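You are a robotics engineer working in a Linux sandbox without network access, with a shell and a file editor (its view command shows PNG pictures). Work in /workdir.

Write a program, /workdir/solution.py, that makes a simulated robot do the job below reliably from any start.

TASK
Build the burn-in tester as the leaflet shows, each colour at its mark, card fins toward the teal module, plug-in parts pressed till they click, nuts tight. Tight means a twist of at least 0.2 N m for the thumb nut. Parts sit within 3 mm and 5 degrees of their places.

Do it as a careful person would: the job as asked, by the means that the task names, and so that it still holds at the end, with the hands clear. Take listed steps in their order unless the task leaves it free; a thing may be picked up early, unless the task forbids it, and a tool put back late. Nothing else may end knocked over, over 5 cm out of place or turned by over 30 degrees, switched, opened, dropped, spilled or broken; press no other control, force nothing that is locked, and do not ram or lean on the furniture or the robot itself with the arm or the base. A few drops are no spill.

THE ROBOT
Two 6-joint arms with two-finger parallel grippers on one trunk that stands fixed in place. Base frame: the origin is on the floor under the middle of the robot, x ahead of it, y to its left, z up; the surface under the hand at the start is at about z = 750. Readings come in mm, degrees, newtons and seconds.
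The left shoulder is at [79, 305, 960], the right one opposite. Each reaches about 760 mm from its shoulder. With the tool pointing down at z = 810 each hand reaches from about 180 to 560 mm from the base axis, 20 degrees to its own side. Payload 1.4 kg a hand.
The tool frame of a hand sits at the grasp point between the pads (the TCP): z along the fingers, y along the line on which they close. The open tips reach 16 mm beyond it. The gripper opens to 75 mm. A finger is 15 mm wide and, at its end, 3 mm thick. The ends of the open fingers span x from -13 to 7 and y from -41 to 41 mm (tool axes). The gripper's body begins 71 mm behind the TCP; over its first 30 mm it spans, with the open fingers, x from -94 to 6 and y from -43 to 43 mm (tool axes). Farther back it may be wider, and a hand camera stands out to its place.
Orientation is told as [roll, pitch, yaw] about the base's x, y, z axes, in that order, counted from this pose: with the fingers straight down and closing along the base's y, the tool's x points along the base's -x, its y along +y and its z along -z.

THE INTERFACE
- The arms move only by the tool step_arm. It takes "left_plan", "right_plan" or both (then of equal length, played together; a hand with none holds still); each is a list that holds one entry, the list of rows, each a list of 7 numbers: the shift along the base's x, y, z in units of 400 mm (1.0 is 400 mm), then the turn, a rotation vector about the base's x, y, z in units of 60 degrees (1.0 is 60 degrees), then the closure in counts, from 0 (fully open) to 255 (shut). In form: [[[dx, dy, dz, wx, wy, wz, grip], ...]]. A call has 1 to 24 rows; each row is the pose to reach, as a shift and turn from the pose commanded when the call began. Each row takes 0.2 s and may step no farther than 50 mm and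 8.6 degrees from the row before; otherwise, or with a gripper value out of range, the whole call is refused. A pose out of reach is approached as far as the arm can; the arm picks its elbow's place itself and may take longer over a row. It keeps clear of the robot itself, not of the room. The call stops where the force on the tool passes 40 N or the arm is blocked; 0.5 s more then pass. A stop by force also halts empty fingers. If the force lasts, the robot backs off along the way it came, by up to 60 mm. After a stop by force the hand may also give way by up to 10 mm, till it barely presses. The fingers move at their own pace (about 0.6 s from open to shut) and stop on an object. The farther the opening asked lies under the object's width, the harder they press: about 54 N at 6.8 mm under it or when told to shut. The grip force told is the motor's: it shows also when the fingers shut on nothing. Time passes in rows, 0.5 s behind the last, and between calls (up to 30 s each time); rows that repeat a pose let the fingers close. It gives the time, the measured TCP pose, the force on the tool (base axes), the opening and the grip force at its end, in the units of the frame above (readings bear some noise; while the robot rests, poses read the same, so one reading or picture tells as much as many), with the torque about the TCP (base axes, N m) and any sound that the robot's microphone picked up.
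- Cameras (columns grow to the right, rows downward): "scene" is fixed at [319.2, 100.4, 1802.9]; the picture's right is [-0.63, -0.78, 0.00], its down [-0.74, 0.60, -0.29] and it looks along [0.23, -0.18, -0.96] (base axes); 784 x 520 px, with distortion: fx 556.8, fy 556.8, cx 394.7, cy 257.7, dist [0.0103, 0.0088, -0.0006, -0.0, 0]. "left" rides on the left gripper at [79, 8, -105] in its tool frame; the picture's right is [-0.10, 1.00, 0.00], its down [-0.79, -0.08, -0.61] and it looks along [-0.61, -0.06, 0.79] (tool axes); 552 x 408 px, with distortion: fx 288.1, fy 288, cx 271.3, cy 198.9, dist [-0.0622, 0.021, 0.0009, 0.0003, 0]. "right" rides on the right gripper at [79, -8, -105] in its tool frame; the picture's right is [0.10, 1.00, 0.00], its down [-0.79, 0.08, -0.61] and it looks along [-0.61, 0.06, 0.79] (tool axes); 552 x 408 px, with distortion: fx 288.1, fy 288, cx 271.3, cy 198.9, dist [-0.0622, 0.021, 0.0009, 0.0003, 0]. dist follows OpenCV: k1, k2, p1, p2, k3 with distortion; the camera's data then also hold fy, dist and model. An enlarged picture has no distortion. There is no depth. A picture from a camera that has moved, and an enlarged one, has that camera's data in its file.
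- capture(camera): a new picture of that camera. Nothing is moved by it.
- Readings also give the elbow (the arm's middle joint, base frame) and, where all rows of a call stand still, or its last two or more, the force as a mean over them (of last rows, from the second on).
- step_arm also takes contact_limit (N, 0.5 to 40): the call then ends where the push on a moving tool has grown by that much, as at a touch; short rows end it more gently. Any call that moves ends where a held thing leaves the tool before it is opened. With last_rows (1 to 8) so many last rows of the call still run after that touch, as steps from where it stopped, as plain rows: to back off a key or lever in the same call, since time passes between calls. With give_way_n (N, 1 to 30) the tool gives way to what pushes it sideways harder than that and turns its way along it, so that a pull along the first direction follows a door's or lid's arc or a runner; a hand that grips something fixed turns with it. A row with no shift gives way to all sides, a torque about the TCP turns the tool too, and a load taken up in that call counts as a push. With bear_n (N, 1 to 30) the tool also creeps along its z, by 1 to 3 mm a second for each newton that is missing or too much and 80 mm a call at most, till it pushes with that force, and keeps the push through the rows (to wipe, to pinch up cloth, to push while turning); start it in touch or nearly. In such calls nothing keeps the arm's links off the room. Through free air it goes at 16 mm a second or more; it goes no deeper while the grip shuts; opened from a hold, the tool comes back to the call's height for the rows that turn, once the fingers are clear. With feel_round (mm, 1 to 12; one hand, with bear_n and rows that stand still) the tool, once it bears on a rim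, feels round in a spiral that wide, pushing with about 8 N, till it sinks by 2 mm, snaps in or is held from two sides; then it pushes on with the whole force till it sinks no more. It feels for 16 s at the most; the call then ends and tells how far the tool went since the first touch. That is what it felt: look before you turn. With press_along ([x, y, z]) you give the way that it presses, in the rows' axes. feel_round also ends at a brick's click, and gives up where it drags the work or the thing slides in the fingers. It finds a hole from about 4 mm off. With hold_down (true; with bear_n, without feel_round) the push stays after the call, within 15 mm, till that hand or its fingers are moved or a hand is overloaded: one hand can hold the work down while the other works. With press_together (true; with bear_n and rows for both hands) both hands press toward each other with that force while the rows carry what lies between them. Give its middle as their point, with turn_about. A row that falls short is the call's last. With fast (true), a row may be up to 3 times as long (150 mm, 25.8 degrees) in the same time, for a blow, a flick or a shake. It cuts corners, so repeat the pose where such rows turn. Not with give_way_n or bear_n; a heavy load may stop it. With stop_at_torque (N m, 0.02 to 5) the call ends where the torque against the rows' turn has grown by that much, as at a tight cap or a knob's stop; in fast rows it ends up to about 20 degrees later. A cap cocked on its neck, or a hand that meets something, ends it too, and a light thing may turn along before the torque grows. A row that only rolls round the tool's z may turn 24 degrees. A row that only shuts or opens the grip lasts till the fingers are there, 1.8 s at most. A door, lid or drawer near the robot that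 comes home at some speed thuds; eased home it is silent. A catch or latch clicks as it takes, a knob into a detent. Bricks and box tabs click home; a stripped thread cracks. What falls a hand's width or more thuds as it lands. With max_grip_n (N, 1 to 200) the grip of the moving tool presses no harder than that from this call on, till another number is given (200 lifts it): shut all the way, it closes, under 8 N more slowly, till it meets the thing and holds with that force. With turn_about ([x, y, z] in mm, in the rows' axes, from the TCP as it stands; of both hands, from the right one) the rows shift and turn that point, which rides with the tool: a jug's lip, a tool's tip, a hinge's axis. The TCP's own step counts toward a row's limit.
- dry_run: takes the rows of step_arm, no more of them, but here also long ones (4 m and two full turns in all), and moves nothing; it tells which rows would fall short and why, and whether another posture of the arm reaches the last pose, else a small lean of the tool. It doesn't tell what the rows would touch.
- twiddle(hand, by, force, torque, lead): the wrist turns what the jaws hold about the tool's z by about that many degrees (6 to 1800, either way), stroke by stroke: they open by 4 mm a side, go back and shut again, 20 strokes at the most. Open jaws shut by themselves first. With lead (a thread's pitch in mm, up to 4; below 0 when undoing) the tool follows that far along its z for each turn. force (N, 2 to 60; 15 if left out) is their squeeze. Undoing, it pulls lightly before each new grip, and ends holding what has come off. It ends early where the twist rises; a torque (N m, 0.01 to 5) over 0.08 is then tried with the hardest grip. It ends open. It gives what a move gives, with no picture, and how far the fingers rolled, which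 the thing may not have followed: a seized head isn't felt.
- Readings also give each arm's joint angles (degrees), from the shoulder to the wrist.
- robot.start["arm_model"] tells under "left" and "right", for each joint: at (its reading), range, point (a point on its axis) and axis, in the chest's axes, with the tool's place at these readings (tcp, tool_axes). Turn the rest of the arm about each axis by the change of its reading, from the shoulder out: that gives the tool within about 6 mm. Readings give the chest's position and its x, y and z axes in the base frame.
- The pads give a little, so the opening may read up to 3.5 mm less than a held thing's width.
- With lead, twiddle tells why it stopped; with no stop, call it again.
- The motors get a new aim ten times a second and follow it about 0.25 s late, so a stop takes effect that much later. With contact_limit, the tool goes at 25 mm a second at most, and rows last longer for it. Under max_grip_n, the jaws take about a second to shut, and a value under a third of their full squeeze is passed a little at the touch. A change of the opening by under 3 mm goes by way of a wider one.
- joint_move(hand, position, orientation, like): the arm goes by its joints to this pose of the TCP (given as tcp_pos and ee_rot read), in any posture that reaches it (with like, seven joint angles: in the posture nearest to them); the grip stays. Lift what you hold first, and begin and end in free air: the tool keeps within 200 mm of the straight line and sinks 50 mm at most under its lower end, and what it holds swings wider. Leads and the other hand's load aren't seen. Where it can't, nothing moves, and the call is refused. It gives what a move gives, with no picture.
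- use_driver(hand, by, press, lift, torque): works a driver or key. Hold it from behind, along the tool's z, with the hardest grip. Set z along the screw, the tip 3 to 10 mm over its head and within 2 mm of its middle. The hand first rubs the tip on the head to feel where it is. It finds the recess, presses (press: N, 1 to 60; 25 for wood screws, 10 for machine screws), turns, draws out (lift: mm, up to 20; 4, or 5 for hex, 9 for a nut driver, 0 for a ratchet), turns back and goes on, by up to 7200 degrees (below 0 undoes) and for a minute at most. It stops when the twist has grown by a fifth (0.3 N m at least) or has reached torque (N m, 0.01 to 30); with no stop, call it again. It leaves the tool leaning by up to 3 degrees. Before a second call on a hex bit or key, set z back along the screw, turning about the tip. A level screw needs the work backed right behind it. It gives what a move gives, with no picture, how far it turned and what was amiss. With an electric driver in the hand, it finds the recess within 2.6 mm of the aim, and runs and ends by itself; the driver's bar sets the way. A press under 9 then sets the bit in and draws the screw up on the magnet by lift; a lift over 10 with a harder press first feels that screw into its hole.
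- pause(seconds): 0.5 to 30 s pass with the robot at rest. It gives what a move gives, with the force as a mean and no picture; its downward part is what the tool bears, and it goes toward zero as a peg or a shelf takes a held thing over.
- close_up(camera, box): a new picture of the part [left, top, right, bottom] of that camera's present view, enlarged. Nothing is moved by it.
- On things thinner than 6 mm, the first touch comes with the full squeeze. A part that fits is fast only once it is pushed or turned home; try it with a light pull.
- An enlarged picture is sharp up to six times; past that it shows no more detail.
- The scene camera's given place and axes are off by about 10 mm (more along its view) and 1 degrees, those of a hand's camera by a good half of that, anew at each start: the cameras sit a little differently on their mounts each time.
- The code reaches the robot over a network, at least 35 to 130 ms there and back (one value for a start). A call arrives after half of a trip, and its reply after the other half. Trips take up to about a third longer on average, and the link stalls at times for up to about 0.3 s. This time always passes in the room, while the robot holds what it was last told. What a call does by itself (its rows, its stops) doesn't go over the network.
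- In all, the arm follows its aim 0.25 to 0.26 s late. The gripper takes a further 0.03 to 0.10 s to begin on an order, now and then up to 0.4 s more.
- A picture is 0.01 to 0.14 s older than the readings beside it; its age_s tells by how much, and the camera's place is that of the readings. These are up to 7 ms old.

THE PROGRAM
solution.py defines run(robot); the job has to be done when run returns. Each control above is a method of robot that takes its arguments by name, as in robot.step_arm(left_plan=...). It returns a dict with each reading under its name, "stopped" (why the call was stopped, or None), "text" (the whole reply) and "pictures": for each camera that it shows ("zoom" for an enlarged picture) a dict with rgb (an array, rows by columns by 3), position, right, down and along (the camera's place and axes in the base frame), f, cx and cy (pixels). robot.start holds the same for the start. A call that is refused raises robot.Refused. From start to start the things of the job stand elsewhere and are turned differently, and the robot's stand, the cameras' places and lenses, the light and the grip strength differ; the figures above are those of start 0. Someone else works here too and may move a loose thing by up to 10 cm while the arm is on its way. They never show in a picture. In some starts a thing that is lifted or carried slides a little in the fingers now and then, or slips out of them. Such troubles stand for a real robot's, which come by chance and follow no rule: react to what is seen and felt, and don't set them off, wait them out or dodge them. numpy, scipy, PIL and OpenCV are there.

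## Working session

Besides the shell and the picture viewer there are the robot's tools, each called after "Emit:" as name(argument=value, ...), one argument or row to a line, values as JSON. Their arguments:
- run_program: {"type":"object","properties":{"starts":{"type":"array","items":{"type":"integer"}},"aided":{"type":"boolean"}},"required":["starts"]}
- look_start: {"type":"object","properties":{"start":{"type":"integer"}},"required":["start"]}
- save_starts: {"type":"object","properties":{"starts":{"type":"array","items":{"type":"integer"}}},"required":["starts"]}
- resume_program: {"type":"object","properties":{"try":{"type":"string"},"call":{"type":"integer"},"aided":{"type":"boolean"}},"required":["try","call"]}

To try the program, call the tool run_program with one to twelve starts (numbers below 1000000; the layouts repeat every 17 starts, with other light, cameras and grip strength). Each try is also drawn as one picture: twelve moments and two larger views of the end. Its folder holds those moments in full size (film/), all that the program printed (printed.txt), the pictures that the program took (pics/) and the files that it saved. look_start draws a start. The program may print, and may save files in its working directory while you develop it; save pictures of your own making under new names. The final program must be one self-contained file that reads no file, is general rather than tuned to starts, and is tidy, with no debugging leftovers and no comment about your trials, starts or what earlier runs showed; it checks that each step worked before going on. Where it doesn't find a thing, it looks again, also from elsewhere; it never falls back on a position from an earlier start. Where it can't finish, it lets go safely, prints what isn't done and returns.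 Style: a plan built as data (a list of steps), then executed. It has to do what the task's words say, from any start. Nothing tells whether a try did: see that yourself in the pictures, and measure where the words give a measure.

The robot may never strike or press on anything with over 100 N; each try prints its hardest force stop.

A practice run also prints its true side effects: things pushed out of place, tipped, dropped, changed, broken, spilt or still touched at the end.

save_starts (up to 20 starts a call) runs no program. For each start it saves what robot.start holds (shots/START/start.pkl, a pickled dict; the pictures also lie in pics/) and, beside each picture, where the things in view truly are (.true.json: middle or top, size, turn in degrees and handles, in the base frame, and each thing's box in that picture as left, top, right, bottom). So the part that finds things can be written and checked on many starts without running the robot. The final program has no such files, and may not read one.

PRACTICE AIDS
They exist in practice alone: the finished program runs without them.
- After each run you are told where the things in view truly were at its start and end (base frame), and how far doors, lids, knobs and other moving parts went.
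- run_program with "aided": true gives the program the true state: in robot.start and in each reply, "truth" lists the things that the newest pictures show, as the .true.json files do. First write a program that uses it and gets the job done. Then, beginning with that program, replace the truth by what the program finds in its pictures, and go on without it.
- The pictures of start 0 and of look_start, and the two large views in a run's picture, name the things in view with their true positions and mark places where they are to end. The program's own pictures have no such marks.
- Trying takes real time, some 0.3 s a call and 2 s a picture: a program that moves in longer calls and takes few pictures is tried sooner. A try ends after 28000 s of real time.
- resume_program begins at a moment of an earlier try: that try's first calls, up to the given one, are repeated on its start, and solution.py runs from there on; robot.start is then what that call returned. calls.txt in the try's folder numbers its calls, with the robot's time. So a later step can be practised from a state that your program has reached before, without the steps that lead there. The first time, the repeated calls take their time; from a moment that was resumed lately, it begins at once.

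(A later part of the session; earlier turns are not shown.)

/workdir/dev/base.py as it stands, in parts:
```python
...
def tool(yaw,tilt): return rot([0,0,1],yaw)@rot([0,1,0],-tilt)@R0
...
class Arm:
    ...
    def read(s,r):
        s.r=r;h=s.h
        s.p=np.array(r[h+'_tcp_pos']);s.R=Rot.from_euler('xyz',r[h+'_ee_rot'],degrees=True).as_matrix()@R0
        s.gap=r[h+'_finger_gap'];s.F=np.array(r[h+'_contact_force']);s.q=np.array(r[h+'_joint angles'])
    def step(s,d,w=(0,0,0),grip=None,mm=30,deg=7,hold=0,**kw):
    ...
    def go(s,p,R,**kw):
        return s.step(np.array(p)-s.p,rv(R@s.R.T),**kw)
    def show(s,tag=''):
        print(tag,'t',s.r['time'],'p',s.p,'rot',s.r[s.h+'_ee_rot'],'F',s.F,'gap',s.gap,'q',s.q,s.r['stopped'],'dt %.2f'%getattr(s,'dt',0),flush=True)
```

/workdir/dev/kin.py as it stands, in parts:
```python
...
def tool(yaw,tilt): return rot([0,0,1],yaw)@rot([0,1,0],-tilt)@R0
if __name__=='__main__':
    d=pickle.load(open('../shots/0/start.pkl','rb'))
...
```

```bash
cd /workdir; d=$(ls -d runs/* | tail -1); echo $d; cat $d/printed.txt; ls $d/pics | wc -l;  ls $d/pics | grep png | tr '\n' ' '
```

```text
runs/003_start0
 t 0.0 p [ 283.3 -274.6  971.3] rot [0.3, -0.1, 0.0] F [ 0.  -0.2  0.1] gap 75.0 q [  5.3  -0.8   0.  107.4  73.4  89.7   5.2] None dt 0.00
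go t 2.0 p [ 448.8 -201.2  898.5] rot [0.3, -25.1, 9.6] F [-6.1 -1.8 -0.3] gap 75.0 q [ 14.5  17.4   0.  104.1  33.5  91.8   4.5] None dt 1.27
time: 2.0
left_tcp_pos: [306.4, 377.6, 969.6]
left_ee_rot: [0.7, 0.5, 0.0]
left_contact_force: [0.1, -0.4, 0.1]
left_torque: [0.0, 0.03, 0.02]
left_finger_gap: 75.0
left_finger_force: 0.1
left_joint angles: [-14.5, 6.5, 0.0, 100.1, 73.7, 90.8, -14.5]
left_elbow: [108.0, 313.1, 1222.0]
right_tcp_pos: [448.8, -201.2, 898.5]
right_ee_rot: [0.3, -25.1, 9.6]
right_contact_force: [-6.1, -1.8, -0.3]
right_torque: [0.02, 0.04, 0.0]
right_finger_gap: 75.0
right_finger_force: 0.1
right_joint angles: [14.5, 17.4, 0.0, 104.1, 33.5, 91.8, 4.5]
right_elbow: [156.1, -275.0, 1212.0]
right joints allow a turn about the tool's z of: [110.0, -120.0]
chest position: [-0.2, 0.1, 960.0]
chest axes: [[1.0, 0.0, 0.0], [0.0, 1.0, 0.0], [0.0, 0.0, 1.0]]
dict_keys(['stopped', 'text', 'time', 'left_tcp_pos', 'left_ee_rot', 'left_contact_force', 'left_torque', 'left_finger_gap', 'left_finger_force', 'left_joint angles', 'left_elbow', 'right_tcp_pos', 'right_ee_rot', 'right_contact_force', 'right_torque', 'right_finger_gap', 'right_finger_force', 'right_joint angles', 'right_elbow', "right joints allow a turn about the tool's z of", 'chest position', 'chest axes', 'pictures']) dict_keys([])
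corr t 2.8 p [ 451.  -199.5  900.3] rot [-0.1, -25.2, 10.0] F [-1.6 -0.8 -0.2] gap 75.0 q [ 14.8  17.8   0.  103.3  33.8  92.2   4.4] None dt 0.60
corr t 3.6 p [ 450.7 -199.9  901.3] rot [-0.2, -25.1, 10.2] F [3.7 0.9 0.6] gap 75.0 q [ 14.8  17.7   0.  103.1  34.2  92.1   4.2] None dt 0.56
corr t 4.4 p [ 449.3 -200.2  899.4] rot [-0.1, -24.5, 10.1] F [-2.1 -1.3 -0.6] gap 75.0 q [ 14.8  18.    0.  103.   34.6  92.1   4.2] None dt 0.55
go t 6.0 p [ 559.5 -100.4  900.3] rot [0.2, -35.1, 15.1] F [-8.9 -4.9 -2. ] gap 75.0 q [22.5 39.3  0.  74.1 31.7 94.   6.1] None dt 1.00
go t 6.8 p [560.8 -99.6 901.3] rot [0.3, -35.2, 15.1] F [-3.6 -1.6 -0.4] gap 75.0 q [22.6 39.7  0.  73.2 32.1 94.   6.1] None dt 1.53
cap 1.6743009090423584 dict_keys(['stopped', 'text', 'taken', 'pictures'])
zoom 1.1903152465820312
go t 8.3 p [599.2 -61.  881.5] rot [-0.4, -44.9, 0.1] F [-5.2 -3.2  0.5] gap 75.0 q [ 27.9  48.2   0.   66.9  23.6 109.7  20.6] None dt 1.00
go t 9.1 p [601.1 -60.3 880. ] rot [-0.4, -44.9, 0.0] F [-4.6 -2.7 -0.2] gap 75.0 q [ 27.9  48.7   0.   66.4  23.6 109.6  20.6] None dt 0.57
cap 1.7151050567626953 dict_keys(['stopped', 'text', 'taken', 'pictures'])
zoom 1.6724255084991455
go t 10.5 p [560.2 -59.7 856.3] rot [-0.4, -34.9, 0.5] F [ 8.7  4.6 -1.4] gap 75.0 q [ 28.7  48.5   0.   67.7  32.4 106.1  23.8] None dt 1.10
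go t 11.3 p [559.7 -60.  857.8] rot [0.3, -34.9, -0.4] F [10.3  5.   0.2] gap 75.0 q [ 28.5  48.1   0.   68.   32.4 105.8  24.4] None dt 0.71
cap 7.905005931854248 dict_keys(['stopped', 'text', 'taken', 'pictures'])
zoom 2.9334347248077393
go t 12.8 p [ 560.1 -119.   851.5] rot [0.4, -30.3, 19.6] F [-6.  -0.7 -1.4] gap 75.0 q [19.8 44.7  0.  74.4 30.7 89.8  0.2] None dt 1.25
go t 13.8 p [ 559.2 -118.5  853. ] rot [0.0, -29.9, 20.2] F [ 1.9  0.  -1.5] gap 75.0 q [20.  44.7  0.  73.8 31.6 89.9 -0.2] None dt 1.01
cap 3.5662384033203125 dict_keys(['stopped', 'text', 'taken', 'pictures'])
zoom 2.1864242553710938
y+.5 t 14.8 p [ 559.2 -119.   852.8] rot [0.0, -29.8, 20.2] F [-2.6 -1.4 -0.5] gap 75.0 q [19.9 44.7  0.  73.8 31.6 89.9 -0.2] None dt 0.96
y+.5 t 15.6 p [ 559.6 -118.1  853.1] rot [0.0, -29.9, 20.2] F [-2.7 -1.2 -0.3] gap 75.0 q [20.  44.7  0.  73.8 31.6 89.9 -0.2] None dt 0.75
y+.5 t 16.4 p [ 559.7 -118.   853.2] rot [0.0, -29.9, 20.2] F [-3.1 -1.1 -0.8] gap 75.0 q [20.  44.7  0.  73.8 31.6 89.9 -0.2] None dt 0.61
y+.5 t 17.2 p [ 559.1 -117.5  853.5] rot [0.0, -29.9, 20.3] F [-1.7 -0.4  0.3] gap 75.0 q [20.1 44.7  0.  73.7 31.6 89.9 -0.2] None dt 3.11
y+.5 t 18.0 p [ 559.4 -117.3  853.5] rot [0.0, -29.9, 20.3] F [-3.2 -0.9 -0.6] gap 75.0 q [20.1 44.8  0.  73.7 31.6 89.9 -0.2] None dt 0.77
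y+.5 t 18.8 p [ 559.1 -116.7  853.2] rot [0.0, -30.0, 20.3] F [-3.  -1.1  0.1] gap 75.0 q [20.1 44.8  0.  73.7 31.6 89.9 -0.2] None dt 0.87
y+.5 t 19.6 p [ 559.1 -116.7  853.3] rot [0.0, -30.0, 20.3] F [-0.8 -0.7  0.7] gap 75.0 q [20.1 44.8  0.  73.7 31.6 89.9 -0.2] None dt 0.73
y+.5 t 20.4 p [ 559.  -116.2  852.7] rot [0.0, -29.9, 20.4] F [-10.   -4.5  -1.3] gap 75.0 q [20.2 44.9  0.  73.6 31.6 89.9 -0.1] None dt 1.00
y-1 t 21.2 p [ 559.2 -116.4  853.1] rot [0.0, -29.9, 20.4] F [-0.2 -0.6  0.5] gap 75.0 q [20.2 44.8  0.  73.6 31.6 89.9 -0.1] None dt 0.49
y-1 t 22.0 p [ 559.5 -117.2  853.1] rot [0.0, -30.0, 20.3] F [0.7 0.1 0.4] gap 75.0 q [20.1 44.8  0.  73.6 31.6 89.9 -0.2] None dt 0.52
y-1 t 22.8 p [ 559.8 -117.4  853.4] rot [0.0, -29.9, 20.3] F [1.1 0.2 0.6] gap 75.0 q [20.1 44.8  0.  73.6 31.6 89.9 -0.2] None dt 4.61
y-1 t 23.6 p [ 559.9 -118.   853.2] rot [0.0, -30.0, 20.2] F [ 1.2  0.3 -0.1] gap 75.0 q [20.  44.8  0.  73.6 31.6 89.9 -0.2] None dt 0.74
y-1 t 24.5 p [ 559.4 -119.   852.3] rot [0.0, -29.8, 20.2] F [1.3 0.8 1. ] gap 75.0 q [19.9 44.8  0.  73.7 31.6 89.9 -0.2] None dt 0.71
y-1 t 25.3 p [ 559.9 -120.5  852.5] rot [0.0, -29.8, 20.1] F [ 1.9 -0.2 -0.4] gap 75.0 q [19.7 44.8  0.  73.7 31.6 89.9 -0.3] None dt 0.70
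y-1 t 26.1 p [ 559.4 -121.7  851.3] rot [-0.1, -29.7, 20.1] F [1.5 1.5 0.2] gap 75.0 q [19.6 44.8  0.  74.  31.5 89.8 -0.4] None dt 0.78
y-1 t 26.9 p [ 559.  -121.9  850.4] rot [-0.1, -29.6, 20.1] F [ 3.1  1.1 -0.3] gap 75.0 q [19.6 44.8  0.  74.1 31.5 89.8 -0.4] None dt 0.65
x+1 t 27.7 p [ 559.1 -122.3  850.2] rot [-0.1, -29.6, 20.1] F [-0.6  0.1 -0.5] gap 75.0 q [19.6 44.8  0.  74.1 31.5 89.8 -0.4] None dt 0.77
x+1 t 28.5 p [ 559.8 -121.9  851.2] rot [-0.1, -29.7, 20.1] F [-1.8  0.4 -0.7] gap 75.0 q [19.6 44.8  0.  73.9 31.6 89.8 -0.4] None dt 3.34
x+1 t 29.3 p [ 562.3 -122.2  854.2] rot [-0.1, -30.1, 20.1] F [-3.3 -0.1 -1.1] gap 75.0 q [19.5 44.8  0.  73.4 31.7 89.8 -0.5] None dt 0.80
x+1 t 30.1 p [ 563.5 -122.5  854.1] rot [-0.2, -30.1, 20.1] F [1.4 1.5 0.7] gap 75.0 q [19.4 45.1  0.  73.  31.8 89.8 -0.6] None dt 0.57
x+1 t 30.9 p [ 564.1 -122.6  853.5] rot [-0.1, -30.1, 20.1] F [-10.7  -2.6  -0.9] gap 75.0 q [19.4 45.3  0.  72.8 31.9 89.8 -0.6] None dt 0.70
x+1 t 31.7 p [ 566.4 -122.1  853.7] rot [-0.2, -30.2, 20.0] F [-3.7 -0.4 -0.4] gap 75.0 q [19.4 45.7  0.  71.9 32.2 89.8 -0.6] None dt 0.53
x+1 t 32.5 p [ 566.8 -121.9  854.2] rot [-0.2, -30.2, 20.0] F [-3.  -0.9 -0.2] gap 75.0 q [19.4 45.9  0.  71.6 32.4 89.8 -0.6] None dt 0.61
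x+1 t 33.3 p [ 567.1 -121.4  854.1] rot [-0.2, -30.0, 20.1] F [-11.4  -3.7  -0.7] gap 75.0 q [19.4 46.1  0.  71.2 32.7 89.8 -0.6] None dt 0.56
z+1 t 34.1 p [ 567.9 -122.7  854.5] rot [-0.2, -30.1, 20.0] F [-4.6 -0.4 -0.8] gap 75.0 q [19.2 46.1  0.  71.1 32.7 89.8 -0.7] None dt 4.08
z+1 t 35.0 p [ 567.4 -122.8  854.3] rot [-0.2, -29.9, 20.0] F [-6.8 -1.4  0. ] gap 75.0 q [19.2 46.1  0.  71.1 32.9 89.8 -0.7] None dt 0.69
z+1 t 35.8 p [ 567.4 -122.1  855.5] rot [-0.2, -30.0, 20.1] F [ 3.1  0.5 -1. ] gap 75.0 q [19.3 46.   0.  70.9 33.1 89.8 -0.7] None dt 0.87
z+1 t 36.6 p [ 567.4 -122.5  855.3] rot [-0.2, -29.9, 20.0] F [-1.6 -0.4  0.3] gap 75.0 q [19.3 46.1  0.  70.9 33.1 89.8 -0.7] None dt 0.74
z+1 t 37.4 p [ 567.  -123.   856.1] rot [-0.2, -29.8, 20.0] F [-6.2 -1.3 -1.4] gap 75.0 q [19.2 46.1  0.  70.8 33.3 89.8 -0.7] None dt 0.70
z+1 t 38.2 p [ 567.7 -121.8  858.5] rot [-0.2, -30.0, 20.1] F [ 5.7  1.6 -0.6] gap 75.0 q [19.4 46.   0.  70.3 33.7 89.8 -0.7] None dt 0.82
z+1 t 39.0 p [ 568.1 -122.5  858.4] rot [-0.2, -29.9, 20.1] F [1.2 0.8 0.7] gap 75.0 q [19.2 46.   0.  70.3 33.8 89.8 -0.7] None dt 0.73
z+1 t 39.8 p [ 567.9 -122.7  858.4] rot [-0.2, -29.9, 20.0] F [ 0.7  0.8 -0.4] gap 75.0 q [19.2 46.   0.  70.3 33.8 89.8 -0.7] None dt 2.93
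z-1 t 40.6 p [ 567.9 -122.7  858.4] rot [-0.2, -29.9, 20.0] F [ 0.3  0.1 -0.1] gap 75.0 q [19.2 46.   0.  70.3 33.8 89.8 -0.7] None dt 0.72
z-1 t 41.4 p [ 567.9 -122.5  858.2] rot [-0.2, -29.9, 20.1] F [-1.5 -0.7  0.2] gap 75.0 q [19.2 46.1  0.  70.3 33.8 89.8 -0.7] None dt 0.82
z-1 t 42.2 p [ 567.9 -122.5  858.3] rot [-0.2, -29.9, 20.1] F [-1.8  0.   0.2] gap 75.0 q [19.2 46.   0.  70.3 33.8 89.8 -0.7] None dt 0.73
z-1 t 43.0 p [ 567.9 -122.5  858.2] rot [-0.2, -29.9, 20.1] F [ 0.4 -0.1  0.9] gap 75.0 q [19.2 46.1  0.  70.3 33.8 89.8 -0.7] None dt 0.57
z-1 t 43.8 p [ 567.5 -122.8  857. ] rot [-0.2, -29.9, 20.1] F [2.1 1.9 0.7] gap 75.0 q [19.2 46.   0.  70.6 33.5 89.8 -0.7] None dt 0.86
z-1 t 44.6 p [ 567.3 -122.8  855.7] rot [-0.2, -29.9, 20.1] F [6.1 2.4 0.8] gap 75.0 q [19.3 46.   0.  70.9 33.2 89.8 -0.7] None dt 0.78
z-1 t 45.5 p [ 567.3 -122.8  855.3] rot [-0.2, -29.9, 20.1] F [ 0.2 -0.7  1.2] gap 75.0 q [19.2 46.1  0.  70.9 33.2 89.8 -0.7] None dt 3.96
z-1 t 46.3 p [ 567.8 -122.6  855.3] rot [-0.2, -30.0, 20.1] F [ 0.7 -0.1  0. ] gap 75.0 q [19.2 46.1  0.  70.9 33.  89.8 -0.7] None dt 0.62
pause 0.74 t 47.4 p [ 567.8 -122.7  855.3] rot [-0.2, -30.0, 20.1] F [0.  0.  0.8] gap 75.0 q [19.2 46.1  0.  70.9 33.  89.8 -0.7] None dt 0.62
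cap 3.1360340118408203
{'stopped': None, 'text': 'right hand would fall short: row 1 (row 1: the arm is stretched; short by 130.0 mm and 0.0 degrees; no clear posture reaches the last pose from here)', 'right hand would fall short': 'row 1 (row 1: the arm is stretched; short by 130.0 mm and 0.0 degrees; no clear posture reaches the last pose from here)', 'pictures': {}} 0.3237929344177246
/workdir/runs/003_start0 ['NOTES.md', 'shots', 'solution.py', 'dev', 'pics', 'start0', 'runs'] 2
24
000_left.png 000_right.png 000_scene.png 008_right.png 009_zoom.png 012_right.png 013_zoom.png 017_right.png 018_zoom.png 021_right.png 022_zoom.png 070_scene.png 
```

```bash
cd /workdir; cat > dev/mont.py <<'EOF'
import sys,cv2,numpy as np
def mont(files,out='/workdir/pics/m.png',cols=2,w=None):
    ims=[cv2.imread(f) if isinstance(f,str) else f for f in files]
    W=w or max(i.shape[1] for i in ims)
    ims=[cv2.resize(i,(W,int(i.shape[0]*W/i.shape[1])),interpolation=cv2.INTER_AREA if W<i.shape[1] else cv2.INTER_CUBIC) for i in ims]
    H=max(i.shape[0] for i in ims)
    rows=(len(ims)+cols-1)//cols
    M=np.zeros((rows*H,cols*W,3),np.uint8)
    for k,i in enumerate(ims):
        M[(k//cols)*H:(k//cols)*H+i.shape[0],(k%cols)*W:(k%cols+1)*W]=i
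        if isinstance(files[k],str): cv2.putText(M,files[k].split('/')[-1][:-4],((k%cols)*W+3,(k//cols)*H+12),0,.4,(0,255,255),1)
    cv2.imwrite(out,M)
if __name__=='__main__':
    a=sys.argv[1:]
    mont(a[2:],cols=int(a[0]),w=int(a[1]) or None)
EOF
p=runs/003_start0/pics; python3 dev/mont.py 3 0 $p/008_right.png $p/012_right.png $p/017_right.png $p/009_zoom.png $p/013_zoom.png $p/018_zoom.png; cat $p/013_zoom.json
```

```text
{"position": [470.7, -67.1, 899.4], "right": [-0.0638, 0.9952, -0.0735], "down": [0.1226, 0.0809, 0.9891], "along": [0.9904, 0.054, -0.1271], "f": 560.3, "cx": 266.4, "cy": 300.1, "age_s": 0.023}
```

View /workdir/pics/m.png

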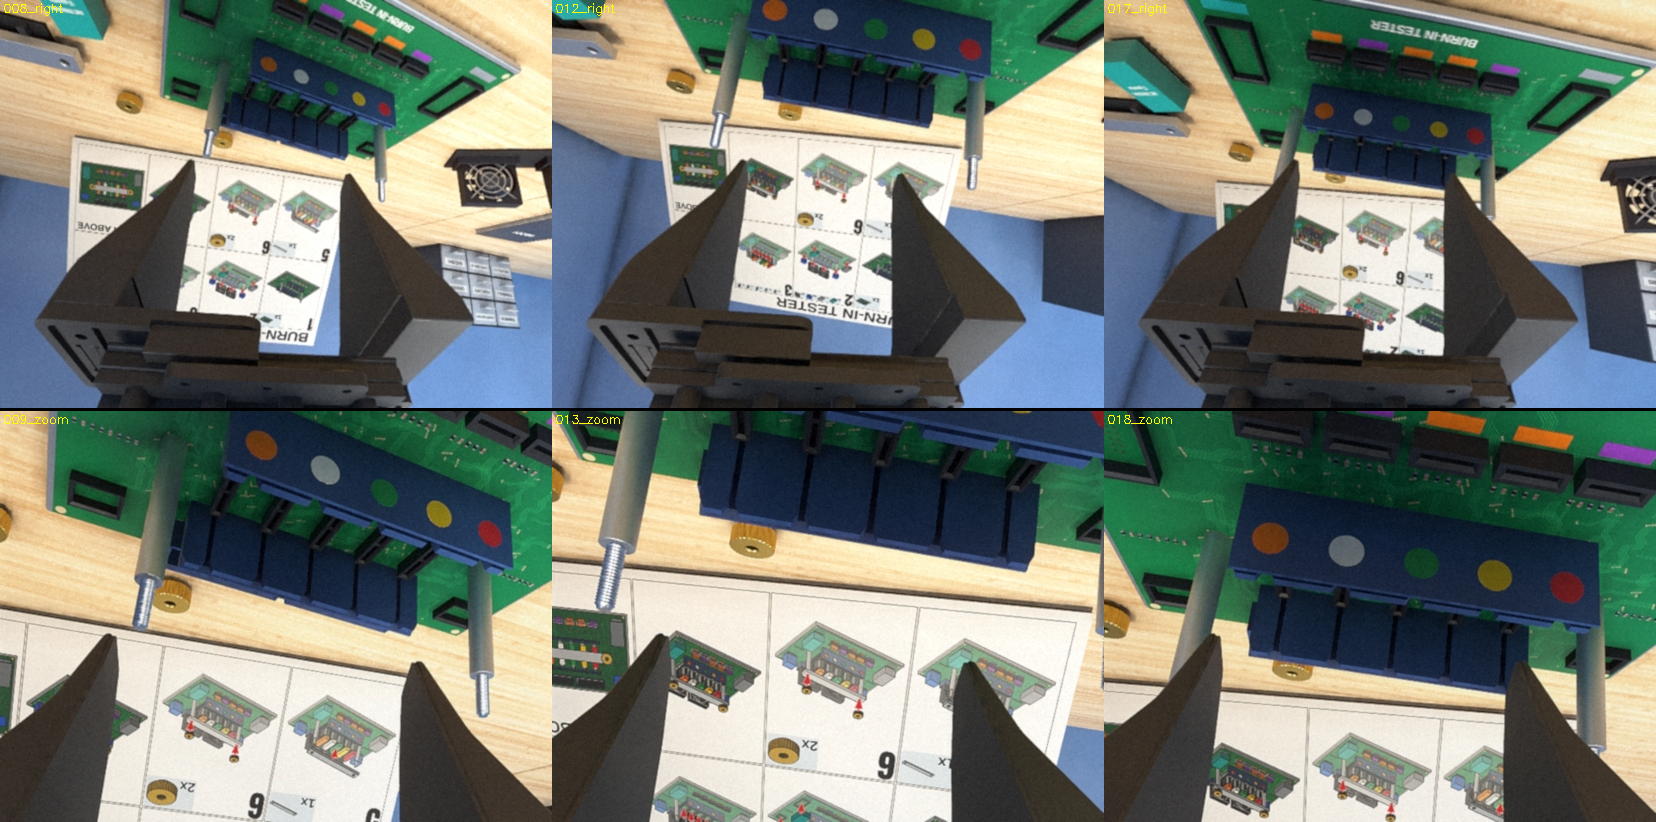

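View /workdir/runs/003_start0/film.png

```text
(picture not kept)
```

```bash
cd /workdir; cat > dev/e2.py <<'EOF'
def run(robot):
    a=Arm(robot,'right')
    T={}
    def tr(r):
        for t in r.get('truth',[]): T[t['name']]=t
    a.go([450,-200,900],tool(10,25))
    a.go([560,-150,880],tool(15,35))
    tr(robot.capture(camera='right'))
    tr(robot.capture(camera='scene'))
    for k,t in T.items():
        if k in ('tester chassis','thumb nut','bar rest','fuse holder') or 'rack' in k or 'holder' in k or 'stand' in k or 'leaf' in k: print(t)
    print(list(T))
    c=np.array(T['tester chassis']['centre'])
    p=np.array([c[0]+2,c[1]-78,805])
    R=tool(15,35)
    a.go(p-50*R[:,2],R);a.go(p-50*R[:,2],R);a.show()
    a.go(p-5*R[:,2],R,contact_limit=15);a.show()
    robot.capture(camera='right')
    a.step([0,0,0],grip=255,hold=4,max_grip_n=25);a.show()
    robot.capture(camera='right')
    for i in range(4):
        a.step([-8,0,0],mm=2,hold=3);a.show()
        r=robot.capture(camera='right');tr(r);print(T['tester chassis']['centre'],T['tester chassis']['yaw'])
        if abs(a.F[0])>25: break
    a.step([0,0,0],grip=0,hold=4);a.show()
    a.step(-40*R[:,2]);a.show()
EOF
cat dev/base.py dev/e2.py > solution.py
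```

```text
(no output)
```

Emit:
run_program(
  starts=[2],
  aided=true,
)

```text
start 2: the program crashed; ended at 4 s after 4 calls; force stops 0; side effects: none; picture: runs/004_start2/film.png
truly, at the start (base frame, mm): retaining bar middle [645.0, -339.0, 766.0], turned -100.0 degrees; fan cartridge middle [625.0, 235.0, 784.0], turned -57.0 degrees; fan cartridge middle [677.0, 154.0, 784.0], turned -57.0 degrees; plug-in relay middle [520.0, -374.0, 767.0], turned -67.0 degrees; plug-in relay middle [498.0, -297.0, 767.0], turned -82.0 degrees; power module middle [561.0, -308.0, 763.0], turned -87.0 degrees; network module middle [577.0, -222.0, 763.0], turned -90.0 degrees; red computer card middle [411.0, 201.0, 786.0], turned -95.0 degrees; yellow computer card middle [405.0, 138.0, 786.0], turned -95.0 degrees; green computer card middle [417.0, 265.0, 786.0], turned -95.0 degrees; white computer card middle [408.0, 169.0, 786.0], turned -95.0 degrees; orange computer card middle [414.0, 233.0, 786.0], turned -95.0 degrees; purple blade fuse middle [421.0, -207.0, 764.0], turned -89.0 degrees; orange blade fuse middle [421.0, -171.0, 764.0], turned -89.0 degrees; orange blade fuse middle [422.0, -243.0, 764.0], turned -89.0 degrees; purple blade fuse middle [422.0, -315.0, 764.0], turned -89.0 degrees
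truly, at the end (base frame, mm): retaining bar middle [645.0, -339.0, 766.0], turned -100.0 degrees; fan cartridge middle [625.0, 235.0, 784.0], turned -57.0 degrees; fan cartridge middle [677.0, 154.0, 784.0], turned -57.0 degrees; plug-in relay middle [520.0, -374.0, 767.0], turned -67.0 degrees; plug-in relay middle [498.0, -297.0, 767.0], turned -82.0 degrees; power module middle [561.0, -308.0, 763.0], turned -87.0 degrees; network module middle [577.0, -222.0, 763.0], turned -90.0 degrees; red computer card middle [411.0, 201.0, 786.0], turned -95.0 degrees; yellow computer card middle [405.0, 138.0, 786.0], turned -95.0 degrees; green computer card middle [417.0, 265.0, 786.0], turned -95.0 degrees; white computer card middle [408.0, 169.0, 786.0], turned -95.0 degrees; orange computer card middle [414.0, 233.0, 786.0], turned -95.0 degrees; purple blade fuse middle [421.0, -207.0, 764.0], turned -89.0 degrees; orange blade fuse middle [421.0, -171.0, 764.0], turned -89.0 degrees; orange blade fuse middle [422.0, -243.0, 764.0], turned -89.0 degrees; purple blade fuse middle [422.0, -315.0, 764.0], turned -89.0 degrees
['retaining bar', 'fan cartridge', 'plug-in relay', 'power module', 'network module', 'red computer card', 'yellow computer card', 'green computer card', 'white computer card', 'orange computer card', 'purple blade fuse', 'orange blade fuse']
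Traceback (most recent call last):
  File "solution.py", line 41, in run
    c=np.array(T['tester chassis']['centre'])
               ~^^^^^^^^^^^^^^^^^^
KeyError: 'tester chassis'
```

```bash
cd /workdir; d=$(ls -d runs/* | tail -1); echo $d; head -c 1500 $d/printed.txt
```

```text
runs/004_start2
['retaining bar', 'fan cartridge', 'plug-in relay', 'power module', 'network module', 'red computer card', 'yellow computer card', 'green computer card', 'white computer card', 'orange computer card', 'purple blade fuse', 'orange blade fuse']
Traceback (most recent call last):
  File "solution.py", line 41, in run
    c=np.array(T['tester chassis']['centre'])
               ~^^^^^^^^^^^^^^^^^^
KeyError: 'tester chassis'
```

```bash
cd /workdir; python3 - <<'EOF'
s=open('dev/e2.py').read()
s=s.replace("a.go([560,-150,880],tool(15,35))","a.go([567,-123,860],tool(20,30))").replace("c=np.array(T['tester chassis']['centre'])","c=np.array([623,-50,800])").replace(";print(T['tester chassis']['centre'],T['tester chassis']['yaw'])",";print(T.get('tester chassis'))")
s=s.replace("    a.go(p-50*R[:,2],R);a.go","    a.go(p-90*R[:,2],R);a.go(p-50*R[:,2],R);a.go")
open('dev/e2.py','w').write(s)
EOF
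cat dev/base.py dev/e2.py > solution.py
```

```text
(no output)
```

Emit:
run_program(
  starts=[0],
  aided=true,
)

```text
start 0: the program ran to its end; ended at 26 s after 21 calls; force stops 0; side effects: none; picture: runs/005_start0/film.png
truly, at the start (base frame, mm): retaining bar middle [696.0, -336.0, 766.0], turned -83.0 degrees; fan cartridge middle [590.0, 283.0, 784.0], turned -56.0 degrees; fan cartridge middle [643.0, 203.0, 784.0], turned -56.0 degrees; plug-in relay middle [554.0, -280.0, 767.0], turned -127.0 degrees; plug-in relay middle [562.0, -387.0, 767.0], turned -125.0 degrees; power module middle [614.0, -304.0, 763.0], turned -98.0 degrees; network module middle [619.0, -240.0, 763.0], turned -76.0 degrees; red computer card middle [474.0, 170.0, 786.0], turned -90.0 degrees; yellow computer card middle [473.0, 106.0, 786.0], turned -90.0 degrees; green computer card middle [474.0, 234.0, 786.0], turned -90.0 degrees; white computer card middle [473.0, 138.0, 786.0], turned -90.0 degrees; orange computer card middle [474.0, 202.0, 786.0], turned -90.0 degrees; purple blade fuse middle [479.0, -288.0, 764.0], turned -109.0 degrees; orange blade fuse middle [491.0, -254.0, 764.0], turned -109.0 degrees; orange blade fuse middle [467.0, -322.0, 764.0], turned -109.0 degrees; purple blade fuse middle [444.0, -391.0, 764.0], turned -109.0 degrees
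truly, at the end (base frame, mm): retaining bar middle [696.0, -336.0, 766.0], turned -83.0 degrees; fan cartridge middle [590.0, 283.0, 784.0], turned -56.0 degrees; fan cartridge middle [643.0, 203.0, 784.0], turned -56.0 degrees; plug-in relay middle [562.0, -387.0, 767.0], turned -125.0 degrees; power module middle [614.0, -304.0, 763.0], turned -98.0 degrees; network module middle [619.0, -240.0, 763.0], turned -76.0 degrees; red computer card middle [474.0, 170.0, 786.0], turned -90.0 degrees; yellow computer card middle [473.0, 106.0, 786.0], turned -90.0 degrees; green computer card middle [474.0, 234.0, 786.0], turned -90.0 degrees; white computer card middle [473.0, 138.0, 786.0], turned -90.0 degrees; orange computer card middle [474.0, 202.0, 786.0], turned -90.0 degrees; thumb nut middle [768.0, -102.0, 757.0], turned -93.0 degrees; thumb nut middle [742.0, -211.0, 757.0], turned -87.0 degrees; tester chassis middle [613.0, -54.0, 800.0], turned -94.0 degrees; fuse holder middle [467.0, -322.0, 755.0], turned -109.0 degrees; bar rest middle [696.0, -336.0, 756.0], turned -83.0 degrees
', 'centre': [623.0, -50.0, 800.0], 'size': [260.0, 180.0, 99.0], 'yaw': -90.0, 'tilt': 0, 'foot_top_z': [750.0, 849.0]}
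{'name': 'fuse holder', 'centre': [467.0, -322.0, 755.0], 'size': [180.0, 30.0, 11.0], 'yaw': -109.0, 'tilt': 0, 'foot_top_z': [750.0, 761.0]}
{'name': 'bar rest', 'centre': [696.0, -336.0, 756.0], 'size': [130.0, 36.0, 12.0], 'yaw': -83.0, 'tilt': 0, 'foot_top_z': [750.0, 762.0]}
['retaining bar', 'fan cartridge', 'plug-in relay', 'power module', 'network module', 'red computer card', 'yellow computer card', 'green computer card', 'white computer card', 'orange computer card', 'purple blade fuse', 'orange blade fuse', 'thumb nut', 'tester chassis', 'fuse holder', 'bar rest']
 t 6.5 p [ 600.  -135.9  848.4] rot [0.0, -35.4, 14.8] F [-3.  -0.7  0.7] gap 75.0 q [17.2 48.4  0.  70.3 25.9 91.4  1.9] None dt 0.80
 t 8.9 p [ 621.4 -129.   810.6] rot [0.2, -35.0, 14.7] F [-5.5 -1.  -0.4] gap 75.0 q [17.1 57.5  0.  62.1 25.4 91.2  2. ] None dt 2.12
 t 13.8 p [ 622.3 -129.3  808.2] rot [0.3, -34.8, 14.0] F [-2.6 -2.2 -0.4] gap 11.0 q [17.1 58.   0.  61.6 25.5 91.5  2.6] None dt 3.26
 t 15.9 p [ 621.9 -128.8  808.3] rot [0.9, -36.0, 13.6] F [ 4.4  0.3 -0.3] gap 10.8 q [17.1 56.8  0.  64.4 22.7 91.1  2.8] None dt 7.90
{'name': 'tester chassis', 'centre': [623.0, -50.0, 800.0], 'size': [260.0, 180.0, 99.0], 'yaw': -90.0, 'tilt': 0, 'foot_top_z': [750.0, 849.0]}
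 t 18.1 p [ 620.  -128.9  808.4] rot [1.3, -37.4, 13.0] F [6.5 0.3 1. ] gap 10.8 q [17.1 55.2  0.  68.2 19.2 91.2  3.2] None dt 2.84
{'name': 'tester chassis', 'centre': [622.0, -50.0, 800.0], 'size': [260.0, 180.0, 99.0], 'yaw': -90.0, 'tilt': 0, 'foot_top_z': [750.0, 849.0]}
 t 20.7 p [ 613.2 -130.5  808.2] rot [1.6, -37.9, 12.3] F [7.5 0.3 0.4] gap 10.8 q [17.1 53.1  0.  72.4 16.6 91.3  3.8] None dt 3.71
{'name': 'tester chassis', 'centre': [618.0, -52.0, 800.0], 'size': [260.0, 180.0, 99.0], 'yaw': -92.0, 'tilt': 0, 'foot_top_z': [750.0, 849.0]}
 t 22.8 p [ 605.6 -131.9  808.3] rot [1.9, -37.8, 11.7] F [ 4.8 -1.   0.3] gap 10.6 q [17.2 51.4  0.  75.6 15.2 91.5  4.3] None dt 3.03
{'name': 'tester chassis', 'centre': [614.0, -53.0, 800.0], 'size': [260.0, 180.0, 99.0], 'yaw': -94.0, 'tilt': 0, 'foot_top_z': [750.0, 849.0]}
 t 24.9 p [ 607.5 -133.9  808.3] rot [2.6, -38.1, 10.5] F [ 0.2 -0.1 -0.2] gap 74.9 q [16.9 51.5  0.  75.6 14.8 91.4  5. ] None dt 2.63
 t 25.9 p [ 570.7 -136.6  838. ] rot [2.6, -38.0, 10.7] F [ 5.1  1.7 -0.4] gap 74.9 q [17.8 41.   0.  87.4 13.5 91.9  5.7] None dt 1.12
```

```bash
cd /workdir
cat > dev/e3.py <<'EOF'
def run(robot):
    A={h:Arm(robot,h) for h in ('right','left')}
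    log=[]
    def keep(tag,r,a=None):
        for k,p in r['pictures'].items():
            log.append(dict(tag=tag,pic=p,truth=r.get('truth'),read=None if a is None else {k:v for k,v in a.r.items() if k not in('pictures','text','truth')},h=a and a.h))
    def bp(p,u,v,z):
        r=np.outer((u-p['cx'])/p['f'],p['right'])+np.outer((v-p['cy'])/p['f'],p['down'])+p['along']
        return (p['position']+r*((z-p['position'][2])/r[:,2])[:,None])[:,:2]
    def zoom(tag,p,c,w):
        P=np.array([[c[0]+i*w[0],c[1]+j*w[1],z] for i in(-1,1) for j in (-1,1) for z in (750,790)])-p['position']
        u=P@p['right']/(P@p['along'])*p['f']+p['cx'];v=P@p['down']/(P@p['along'])*p['f']+p['cy']
        keep(tag,robot.close_up(camera='scene',box=[max(0,int(u.min())),max(0,int(v.min())),min(784,int(u.max())),min(520,int(v.max()))]))
    A['left'].go([200,400,960],tool(10,0))
    A['right'].go([200,-360,960],tool(-10,0))
    r=robot.capture(camera='scene');keep('scene',r);p=r['pictures']['scene']
    hsv=cv2.cvtColor(p['rgb'],cv2.COLOR_RGB2HSV)
    m=((hsv[...,0]>50)&(hsv[...,0]<88)&(hsv[...,1]>70)).astype(np.uint8)
    m=cv2.morphologyEx(m,cv2.MORPH_CLOSE,np.ones((5,5)))
    n,l,st,c=cv2.connectedComponentsWithStats(m)
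    v,u=np.nonzero(l==1+np.argmax(st[1:,4]))
    c=np.array(cv2.minAreaRect(bp(p,u,v,758).astype(np.float32))[0])
    zoom('zboard',p,c,(90,130));zoom('zright',p,(560,-350),(190,170));zoom('zleft',p,(560,170),(180,160));zoom('znuts',p,(730,-200),(70,140))
    for h,s in (('right',-1),('left',1)):
        a=A[h]
        for k,(d,y,t) in enumerate([((-100,s*40,930),-s*10,20),((-190,s*10,900),0,5),((-60,s*60,900),-s*30,25),((-90,0,870),s*10,35)]):
            a.go([c[0]+d[0],c[1]+d[1],d[2]],tool(y,t),mm=45,deg=8)
            keep('board',robot.capture(camera=h),a)
        views=[((480,-330,900),0,15),((400,-300,850),0,5),((640,-250,880),10,40)] if s<0 else [((450,190,900),0,10),((600,200,880),-10,35)]
        for d,y,t in views:
            a.step([0,0,max(0,900-a.p[2])])
            a.go(d,tool(y,t),mm=45,deg=8)
            keep('parts',robot.capture(camera=h),a)
        a.go([300,s*330,960],tool(0,0),mm=45)
        for g in (128,255):
            a.step([0,0,0],grip=g,hold=2)
            keep('fing',robot.close_up(camera=h,box=[180,110,364,246]),a)
    pickle.dump(dict(log=log,start=robot.start),open('log.pkl','wb'))
EOF
cat dev/base.py dev/e3.py > solution.py
```

```text
(no output)
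```

Emit:
run_program(
  starts=[0,3,8,11],
)

```text
start 0: the program ran to its end; ended at 43 s after 48 calls; force stops 0; side effects: none; picture: runs/006_start0/film.png
truly, at the start (base frame, mm): retaining bar middle [696.0, -336.0, 766.0], turned -83.0 degrees; fan cartridge middle [590.0, 283.0, 784.0], turned -56.0 degrees; fan cartridge middle [643.0, 203.0, 784.0], turned -56.0 degrees; plug-in relay middle [554.0, -280.0, 767.0], turned -127.0 degrees; plug-in relay middle [562.0, -387.0, 767.0], turned -125.0 degrees; power module middle [614.0, -304.0, 763.0], turned -98.0 degrees; network module middle [619.0, -240.0, 763.0], turned -76.0 degrees; red computer card middle [474.0, 170.0, 786.0], turned -90.0 degrees; yellow computer card middle [473.0, 106.0, 786.0], turned -90.0 degrees; green computer card middle [474.0, 234.0, 786.0], turned -90.0 degrees; white computer card middle [473.0, 138.0, 786.0], turned -90.0 degrees; orange computer card middle [474.0, 202.0, 786.0], turned -90.0 degrees; purple blade fuse middle [479.0, -288.0, 764.0], turned -109.0 degrees; orange blade fuse middle [491.0, -254.0, 764.0], turned -109.0 degrees; orange blade fuse middle [467.0, -322.0, 764.0], turned -109.0 degrees; purple blade fuse middle [444.0, -391.0, 764.0], turned -109.0 degrees
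truly, at the end (base frame, mm): retaining bar middle [696.0, -336.0, 766.0], turned -83.0 degrees; fan cartridge middle [590.0, 283.0, 784.0], turned -56.0 degrees; fan cartridge middle [643.0, 203.0, 784.0], turned -56.0 degrees; plug-in relay middle [554.0, -280.0, 767.0], turned -127.0 degrees; plug-in relay middle [562.0, -387.0, 767.0], turned -125.0 degrees; power module middle [614.0, -304.0, 763.0], turned -98.0 degrees; network module middle [619.0, -240.0, 763.0], turned -76.0 degrees; red computer card middle [474.0, 170.0, 786.0], turned -90.0 degrees; yellow computer card middle [473.0, 106.0, 786.0], turned -90.0 degrees; green computer card middle [474.0, 234.0, 786.0], turned -90.0 degrees; white computer card middle [473.0, 138.0, 786.0], turned -90.0 degrees; orange computer card middle [474.0, 202.0, 786.0], turned -90.0 degrees; purple blade fuse middle [479.0, -288.0, 764.0], turned -109.0 degrees; orange blade fuse middle [491.0, -254.0, 764.0], turned -109.0 degrees; orange blade fuse middle [467.0, -322.0, 764.0], turned -109.0 degrees; purple blade fuse middle [444.0, -391.0, 764.0], turned -109.0 degrees

start 3: the program ran to its end; ended at 39 s after 48 calls; force stops 0; side effects: none; picture: runs/006_start3/film.png
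truly, at the start (base frame, mm): retaining bar middle [653.0, -340.0, 766.0], turned -87.0 degrees; fan cartridge middle [693.0, 201.0, 784.0], turned -95.0 degrees; fan cartridge middle [684.0, 106.0, 784.0], turned -95.0 degrees; plug-in relay middle [545.0, -410.0, 767.0], turned -63.0 degrees; plug-in relay middle [695.0, -491.0, 767.0], turned -97.0 degrees; power module middle [582.0, -343.0, 763.0], turned -82.0 degrees; network module middle [575.0, -286.0, 763.0], turned -102.0 degrees; red computer card middle [539.0, 189.0, 786.0], turned -97.0 degrees; yellow computer card middle [531.0, 126.0, 786.0], turned -97.0 degrees; green computer card middle [546.0, 253.0, 786.0], turned -97.0 degrees; white computer card middle [535.0, 157.0, 786.0], turned -97.0 degrees; orange computer card middle [543.0, 221.0, 786.0], turned -97.0 degrees; purple blade fuse middle [455.0, -319.0, 764.0], turned -91.0 degrees; orange blade fuse middle [456.0, -283.0, 764.0], turned -91.0 degrees; orange blade fuse middle [455.0, -355.0, 764.0], turned -91.0 degrees; purple blade fuse middle [454.0, -427.0, 764.0], turned -91.0 degrees
truly, at the end (base frame, mm): retaining bar middle [653.0, -340.0, 766.0], turned -87.0 degrees; fan cartridge middle [693.0, 201.0, 784.0], turned -95.0 degrees; fan cartridge middle [684.0, 106.0, 784.0], turned -95.0 degrees; plug-in relay middle [545.0, -410.0, 767.0], turned -63.0 degrees; plug-in relay middle [695.0, -491.0, 767.0], turned -97.0 degrees; power module middle [582.0, -343.0, 763.0], turned -82.0 degrees; network module middle [575.0, -286.0, 763.0], turned -102.0 degrees; red computer card middle [539.0, 189.0, 786.0], turned -97.0 degrees; yellow computer card middle [531.0, 126.0, 786.0], turned -97.0 degrees; green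 computer card middle [546.0, 253.0, 786.0], turned -97.0 degrees; white computer card middle [535.0, 157.0, 786.0], turned -97.0 degrees; orange computer card middle [543.0, 221.0, 786.0], turned -97.0 degrees; purple blade fuse middle [455.0, -319.0, 764.0], turned -91.0 degrees; orange blade fuse middle [456.0, -283.0, 764.0], turned -91.0 degrees; orange blade fuse middle [455.0, -355.0, 764.0], turned -91.0 degrees; purple blade fuse middle [454.0, -427.0, 764.0], turned -91.0 degrees

start 8: the program ran to its end; ended at 40 s after 48 calls; force stops 0; side effects: none; picture: runs/006_start8/film.png
truly, at the start (base frame, mm): retaining bar middle [636.0, -362.0, 766.0], turned -88.0 degrees; fan cartridge middle [645.0, 189.0, 784.0], turned -105.0 degrees; fan cartridge middle [620.0, 96.0, 784.0], turned -105.0 degrees; plug-in relay middle [563.0, -420.0, 767.0], turned -98.0 degrees; plug-in relay middle [574.0, -499.0, 767.0], turned -116.0 degrees; power module middle [570.0, -336.0, 763.0], turned -86.0 degrees; network module middle [561.0, -277.0, 763.0], turned -98.0 degrees; red computer card middle [500.0, 182.0, 786.0], turned -68.0 degrees; yellow computer card middle [524.0, 123.0, 786.0], turned -68.0 degrees; green computer card middle [475.0, 241.0, 786.0], turned -68.0 degrees; white computer card middle [512.0, 153.0, 786.0], turned -68.0 degrees; orange computer card middle [488.0, 212.0, 786.0], turned -68.0 degrees; purple blade fuse middle [483.0, -316.0, 764.0], turned -84.0 degrees; orange blade fuse middle [479.0, -281.0, 764.0], turned -84.0 degrees; orange blade fuse middle [487.0, -352.0, 764.0], turned -84.0 degrees; purple blade fuse middle [495.0, -424.0, 764.0], turned -84.0 degrees
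truly, at the end (base frame, mm): retaining bar middle [636.0, -362.0, 766.0], turned -88.0 degrees; fan cartridge middle [645.0, 189.0, 784.0], turned -105.0 degrees; fan cartridge middle [620.0, 96.0, 784.0], turned -105.0 degrees; plug-in relay middle [563.0, -420.0, 767.0], turned -98.0 degrees; plug-in relay middle [574.0, -499.0, 767.0], turned -116.0 degrees; power module middle [570.0, -336.0, 763.0], turned -86.0 degrees; network module middle [561.0, -277.0, 763.0], turned -98.0 degrees; red computer card middle [500.0, 182.0, 786.0], turned -68.0 degrees; yellow computer card middle [524.0, 123.0, 786.0], turned -68.0 degrees; green computer card middle [475.0, 241.0, 786.0], turned -68.0 degrees; white computer card middle [512.0, 153.0, 786.0], turned -68.0 degrees; orange computer card middle [488.0, 212.0, 786.0], turned -68.0 degrees; purple blade fuse middle [483.0, -316.0, 764.0], turned -84.0 degrees; orange blade fuse middle [479.0, -281.0, 764.0], turned -84.0 degrees; orange blade fuse middle [487.0, -352.0, 764.0], turned -84.0 degrees; purple blade fuse middle [495.0, -424.0, 764.0], turned -84.0 degrees

start 11: the program ran to its end; ended at 40 s after 48 calls; force stops 0; side effects: none; picture: runs/006_start11/film.png
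truly, at the start (base frame, mm): retaining bar middle [655.0, -404.0, 766.0], turned -81.0 degrees; fan cartridge middle [691.0, 224.0, 784.0], turned -110.0 degrees; fan cartridge middle [658.0, 134.0, 784.0], turned -110.0 degrees; plug-in relay middle [579.0, -401.0, 767.0], turned -77.0 degrees; plug-in relay middle [522.0, -491.0, 767.0], turned -99.0 degrees; power module middle [645.0, -278.0, 763.0], turned -88.0 degrees; network module middle [568.0, -265.0, 763.0], turned -83.0 degrees; red computer card middle [495.0, 191.0, 786.0], turned -106.0 degrees; yellow computer card middle [477.0, 129.0, 786.0], turned -106.0 degrees; green computer card middle [512.0, 253.0, 786.0], turned -106.0 degrees; white computer card middle [486.0, 160.0, 786.0], turned -106.0 degrees; orange computer card middle [503.0, 222.0, 786.0], turned -106.0 degrees; purple blade fuse middle [435.0, -200.0, 764.0], turned -89.0 degrees; orange blade fuse middle [435.0, -164.0, 764.0], turned -89.0 degrees; orange blade fuse middle [435.0, -236.0, 764.0], turned -89.0 degrees; purple blade fuse middle [436.0, -308.0, 764.0], turned -89.0 degrees
truly, at the end (base frame, mm): retaining bar middle [655.0, -404.0, 766.0], turned -81.0 degrees; fan cartridge middle [691.0, 224.0, 784.0], turned -110.0 degrees; fan cartridge middle [658.0, 134.0, 784.0], turned -110.0 degrees; plug-in relay middle [579.0, -401.0, 767.0], turned -77.0 degrees; plug-in relay middle [522.0, -491.0, 767.0], turned -99.0 degrees; power module middle [645.0, -278.0, 763.0], turned -88.0 degrees; network module middle [568.0, -265.0, 763.0], turned -83.0 degrees; red computer card middle [495.0, 191.0, 786.0], turned -106.0 degrees; yellow computer card middle [477.0, 129.0, 786.0], turned -106.0 degrees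; green computer card middle [512.0, 253.0, 786.0], turned -106.0 degrees; white computer card middle [486.0, 160.0, 786.0], turned -106.0 degrees; orange computer card middle [503.0, 222.0, 786.0], turned -106.0 degrees; purple blade fuse middle [435.0, -200.0, 764.0], turned -89.0 degrees; orange blade fuse middle [435.0, -164.0, 764.0], turned -89.0 degrees; orange blade fuse middle [435.0, -236.0, 764.0], turned -89.0 degrees; purple blade fuse middle [436.0, -308.0, 764.0], turned -89.0 degrees
```

```bash
cd /workdir; ls -la --time-style=full-iso runs/*/log.pkl runs/00[6-9]*/solution.py
```

```text
-rw-r--r-- 1 agent agent 20238426 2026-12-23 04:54:40.581003350 +0000 runs/006_start0/log.pkl
-rw-r--r-- 1 agent agent     3969 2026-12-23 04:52:46.554571564 +0000 runs/006_start0/solution.py
-rw-r--r-- 1 agent agent 20238012 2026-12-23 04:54:41.117003326 +0000 runs/006_start11/log.pkl
-rw-r--r-- 1 agent agent     3969 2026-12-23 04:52:43.257834501 +0000 runs/006_start11/solution.py
-rw-r--r-- 1 agent agent 20238161 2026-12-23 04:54:30.345003810 +0000 runs/006_start3/log.pkl
-rw-r--r-- 1 agent agent     3969 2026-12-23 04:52:39.330549408 +0000 runs/006_start3/solution.py
-rw-r--r-- 1 agent agent 20238156 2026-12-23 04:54:51.649002853 +0000 runs/006_start8/log.pkl
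-rw-r--r-- 1 agent agent     3969 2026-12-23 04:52:38.725998547 +0000 runs/006_start8/solution.py
```

```bash
cd /workdir; df -h . | tail -1; python3 - <<'EOF'
import pickle,sys,cv2
sys.path.insert(0,'dev')
from mont import mont
L=pickle.load(open('runs/006_start8/log.pkl','rb'))['log']
print([(i,l['tag'],l['h']) for i,l in enumerate(L)])
ims=[cv2.rotate(L[i]['pic']['rgb'][...,::-1],cv2.ROTATE_180) for i in (5,6,7,9,10,11,18,19,13)]
mont(ims,cols=3)
EOF
```

```text
/dev/vda        252G  1.6G   80G   2% /
[(0, 'scene', None), (1, 'zboard', None), (2, 'zright', None), (3, 'zleft', None), (4, 'znuts', None), (5, 'board', 'right'), (6, 'board', 'right'), (7, 'board', 'right'), (8, 'board', 'right'), (9, 'parts', 'right'), (10, 'parts', 'right'), (11, 'parts', 'right'), (12, 'fing', 'right'), (13, 'fing', 'right'), (14, 'board', 'left'), (15, 'board', 'left'), (16, 'board', 'left'), (17, 'board', 'left'), (18, 'parts', 'left'), (19, 'parts', 'left'), (20, 'fing', 'left'), (21, 'fing', 'left')]
```

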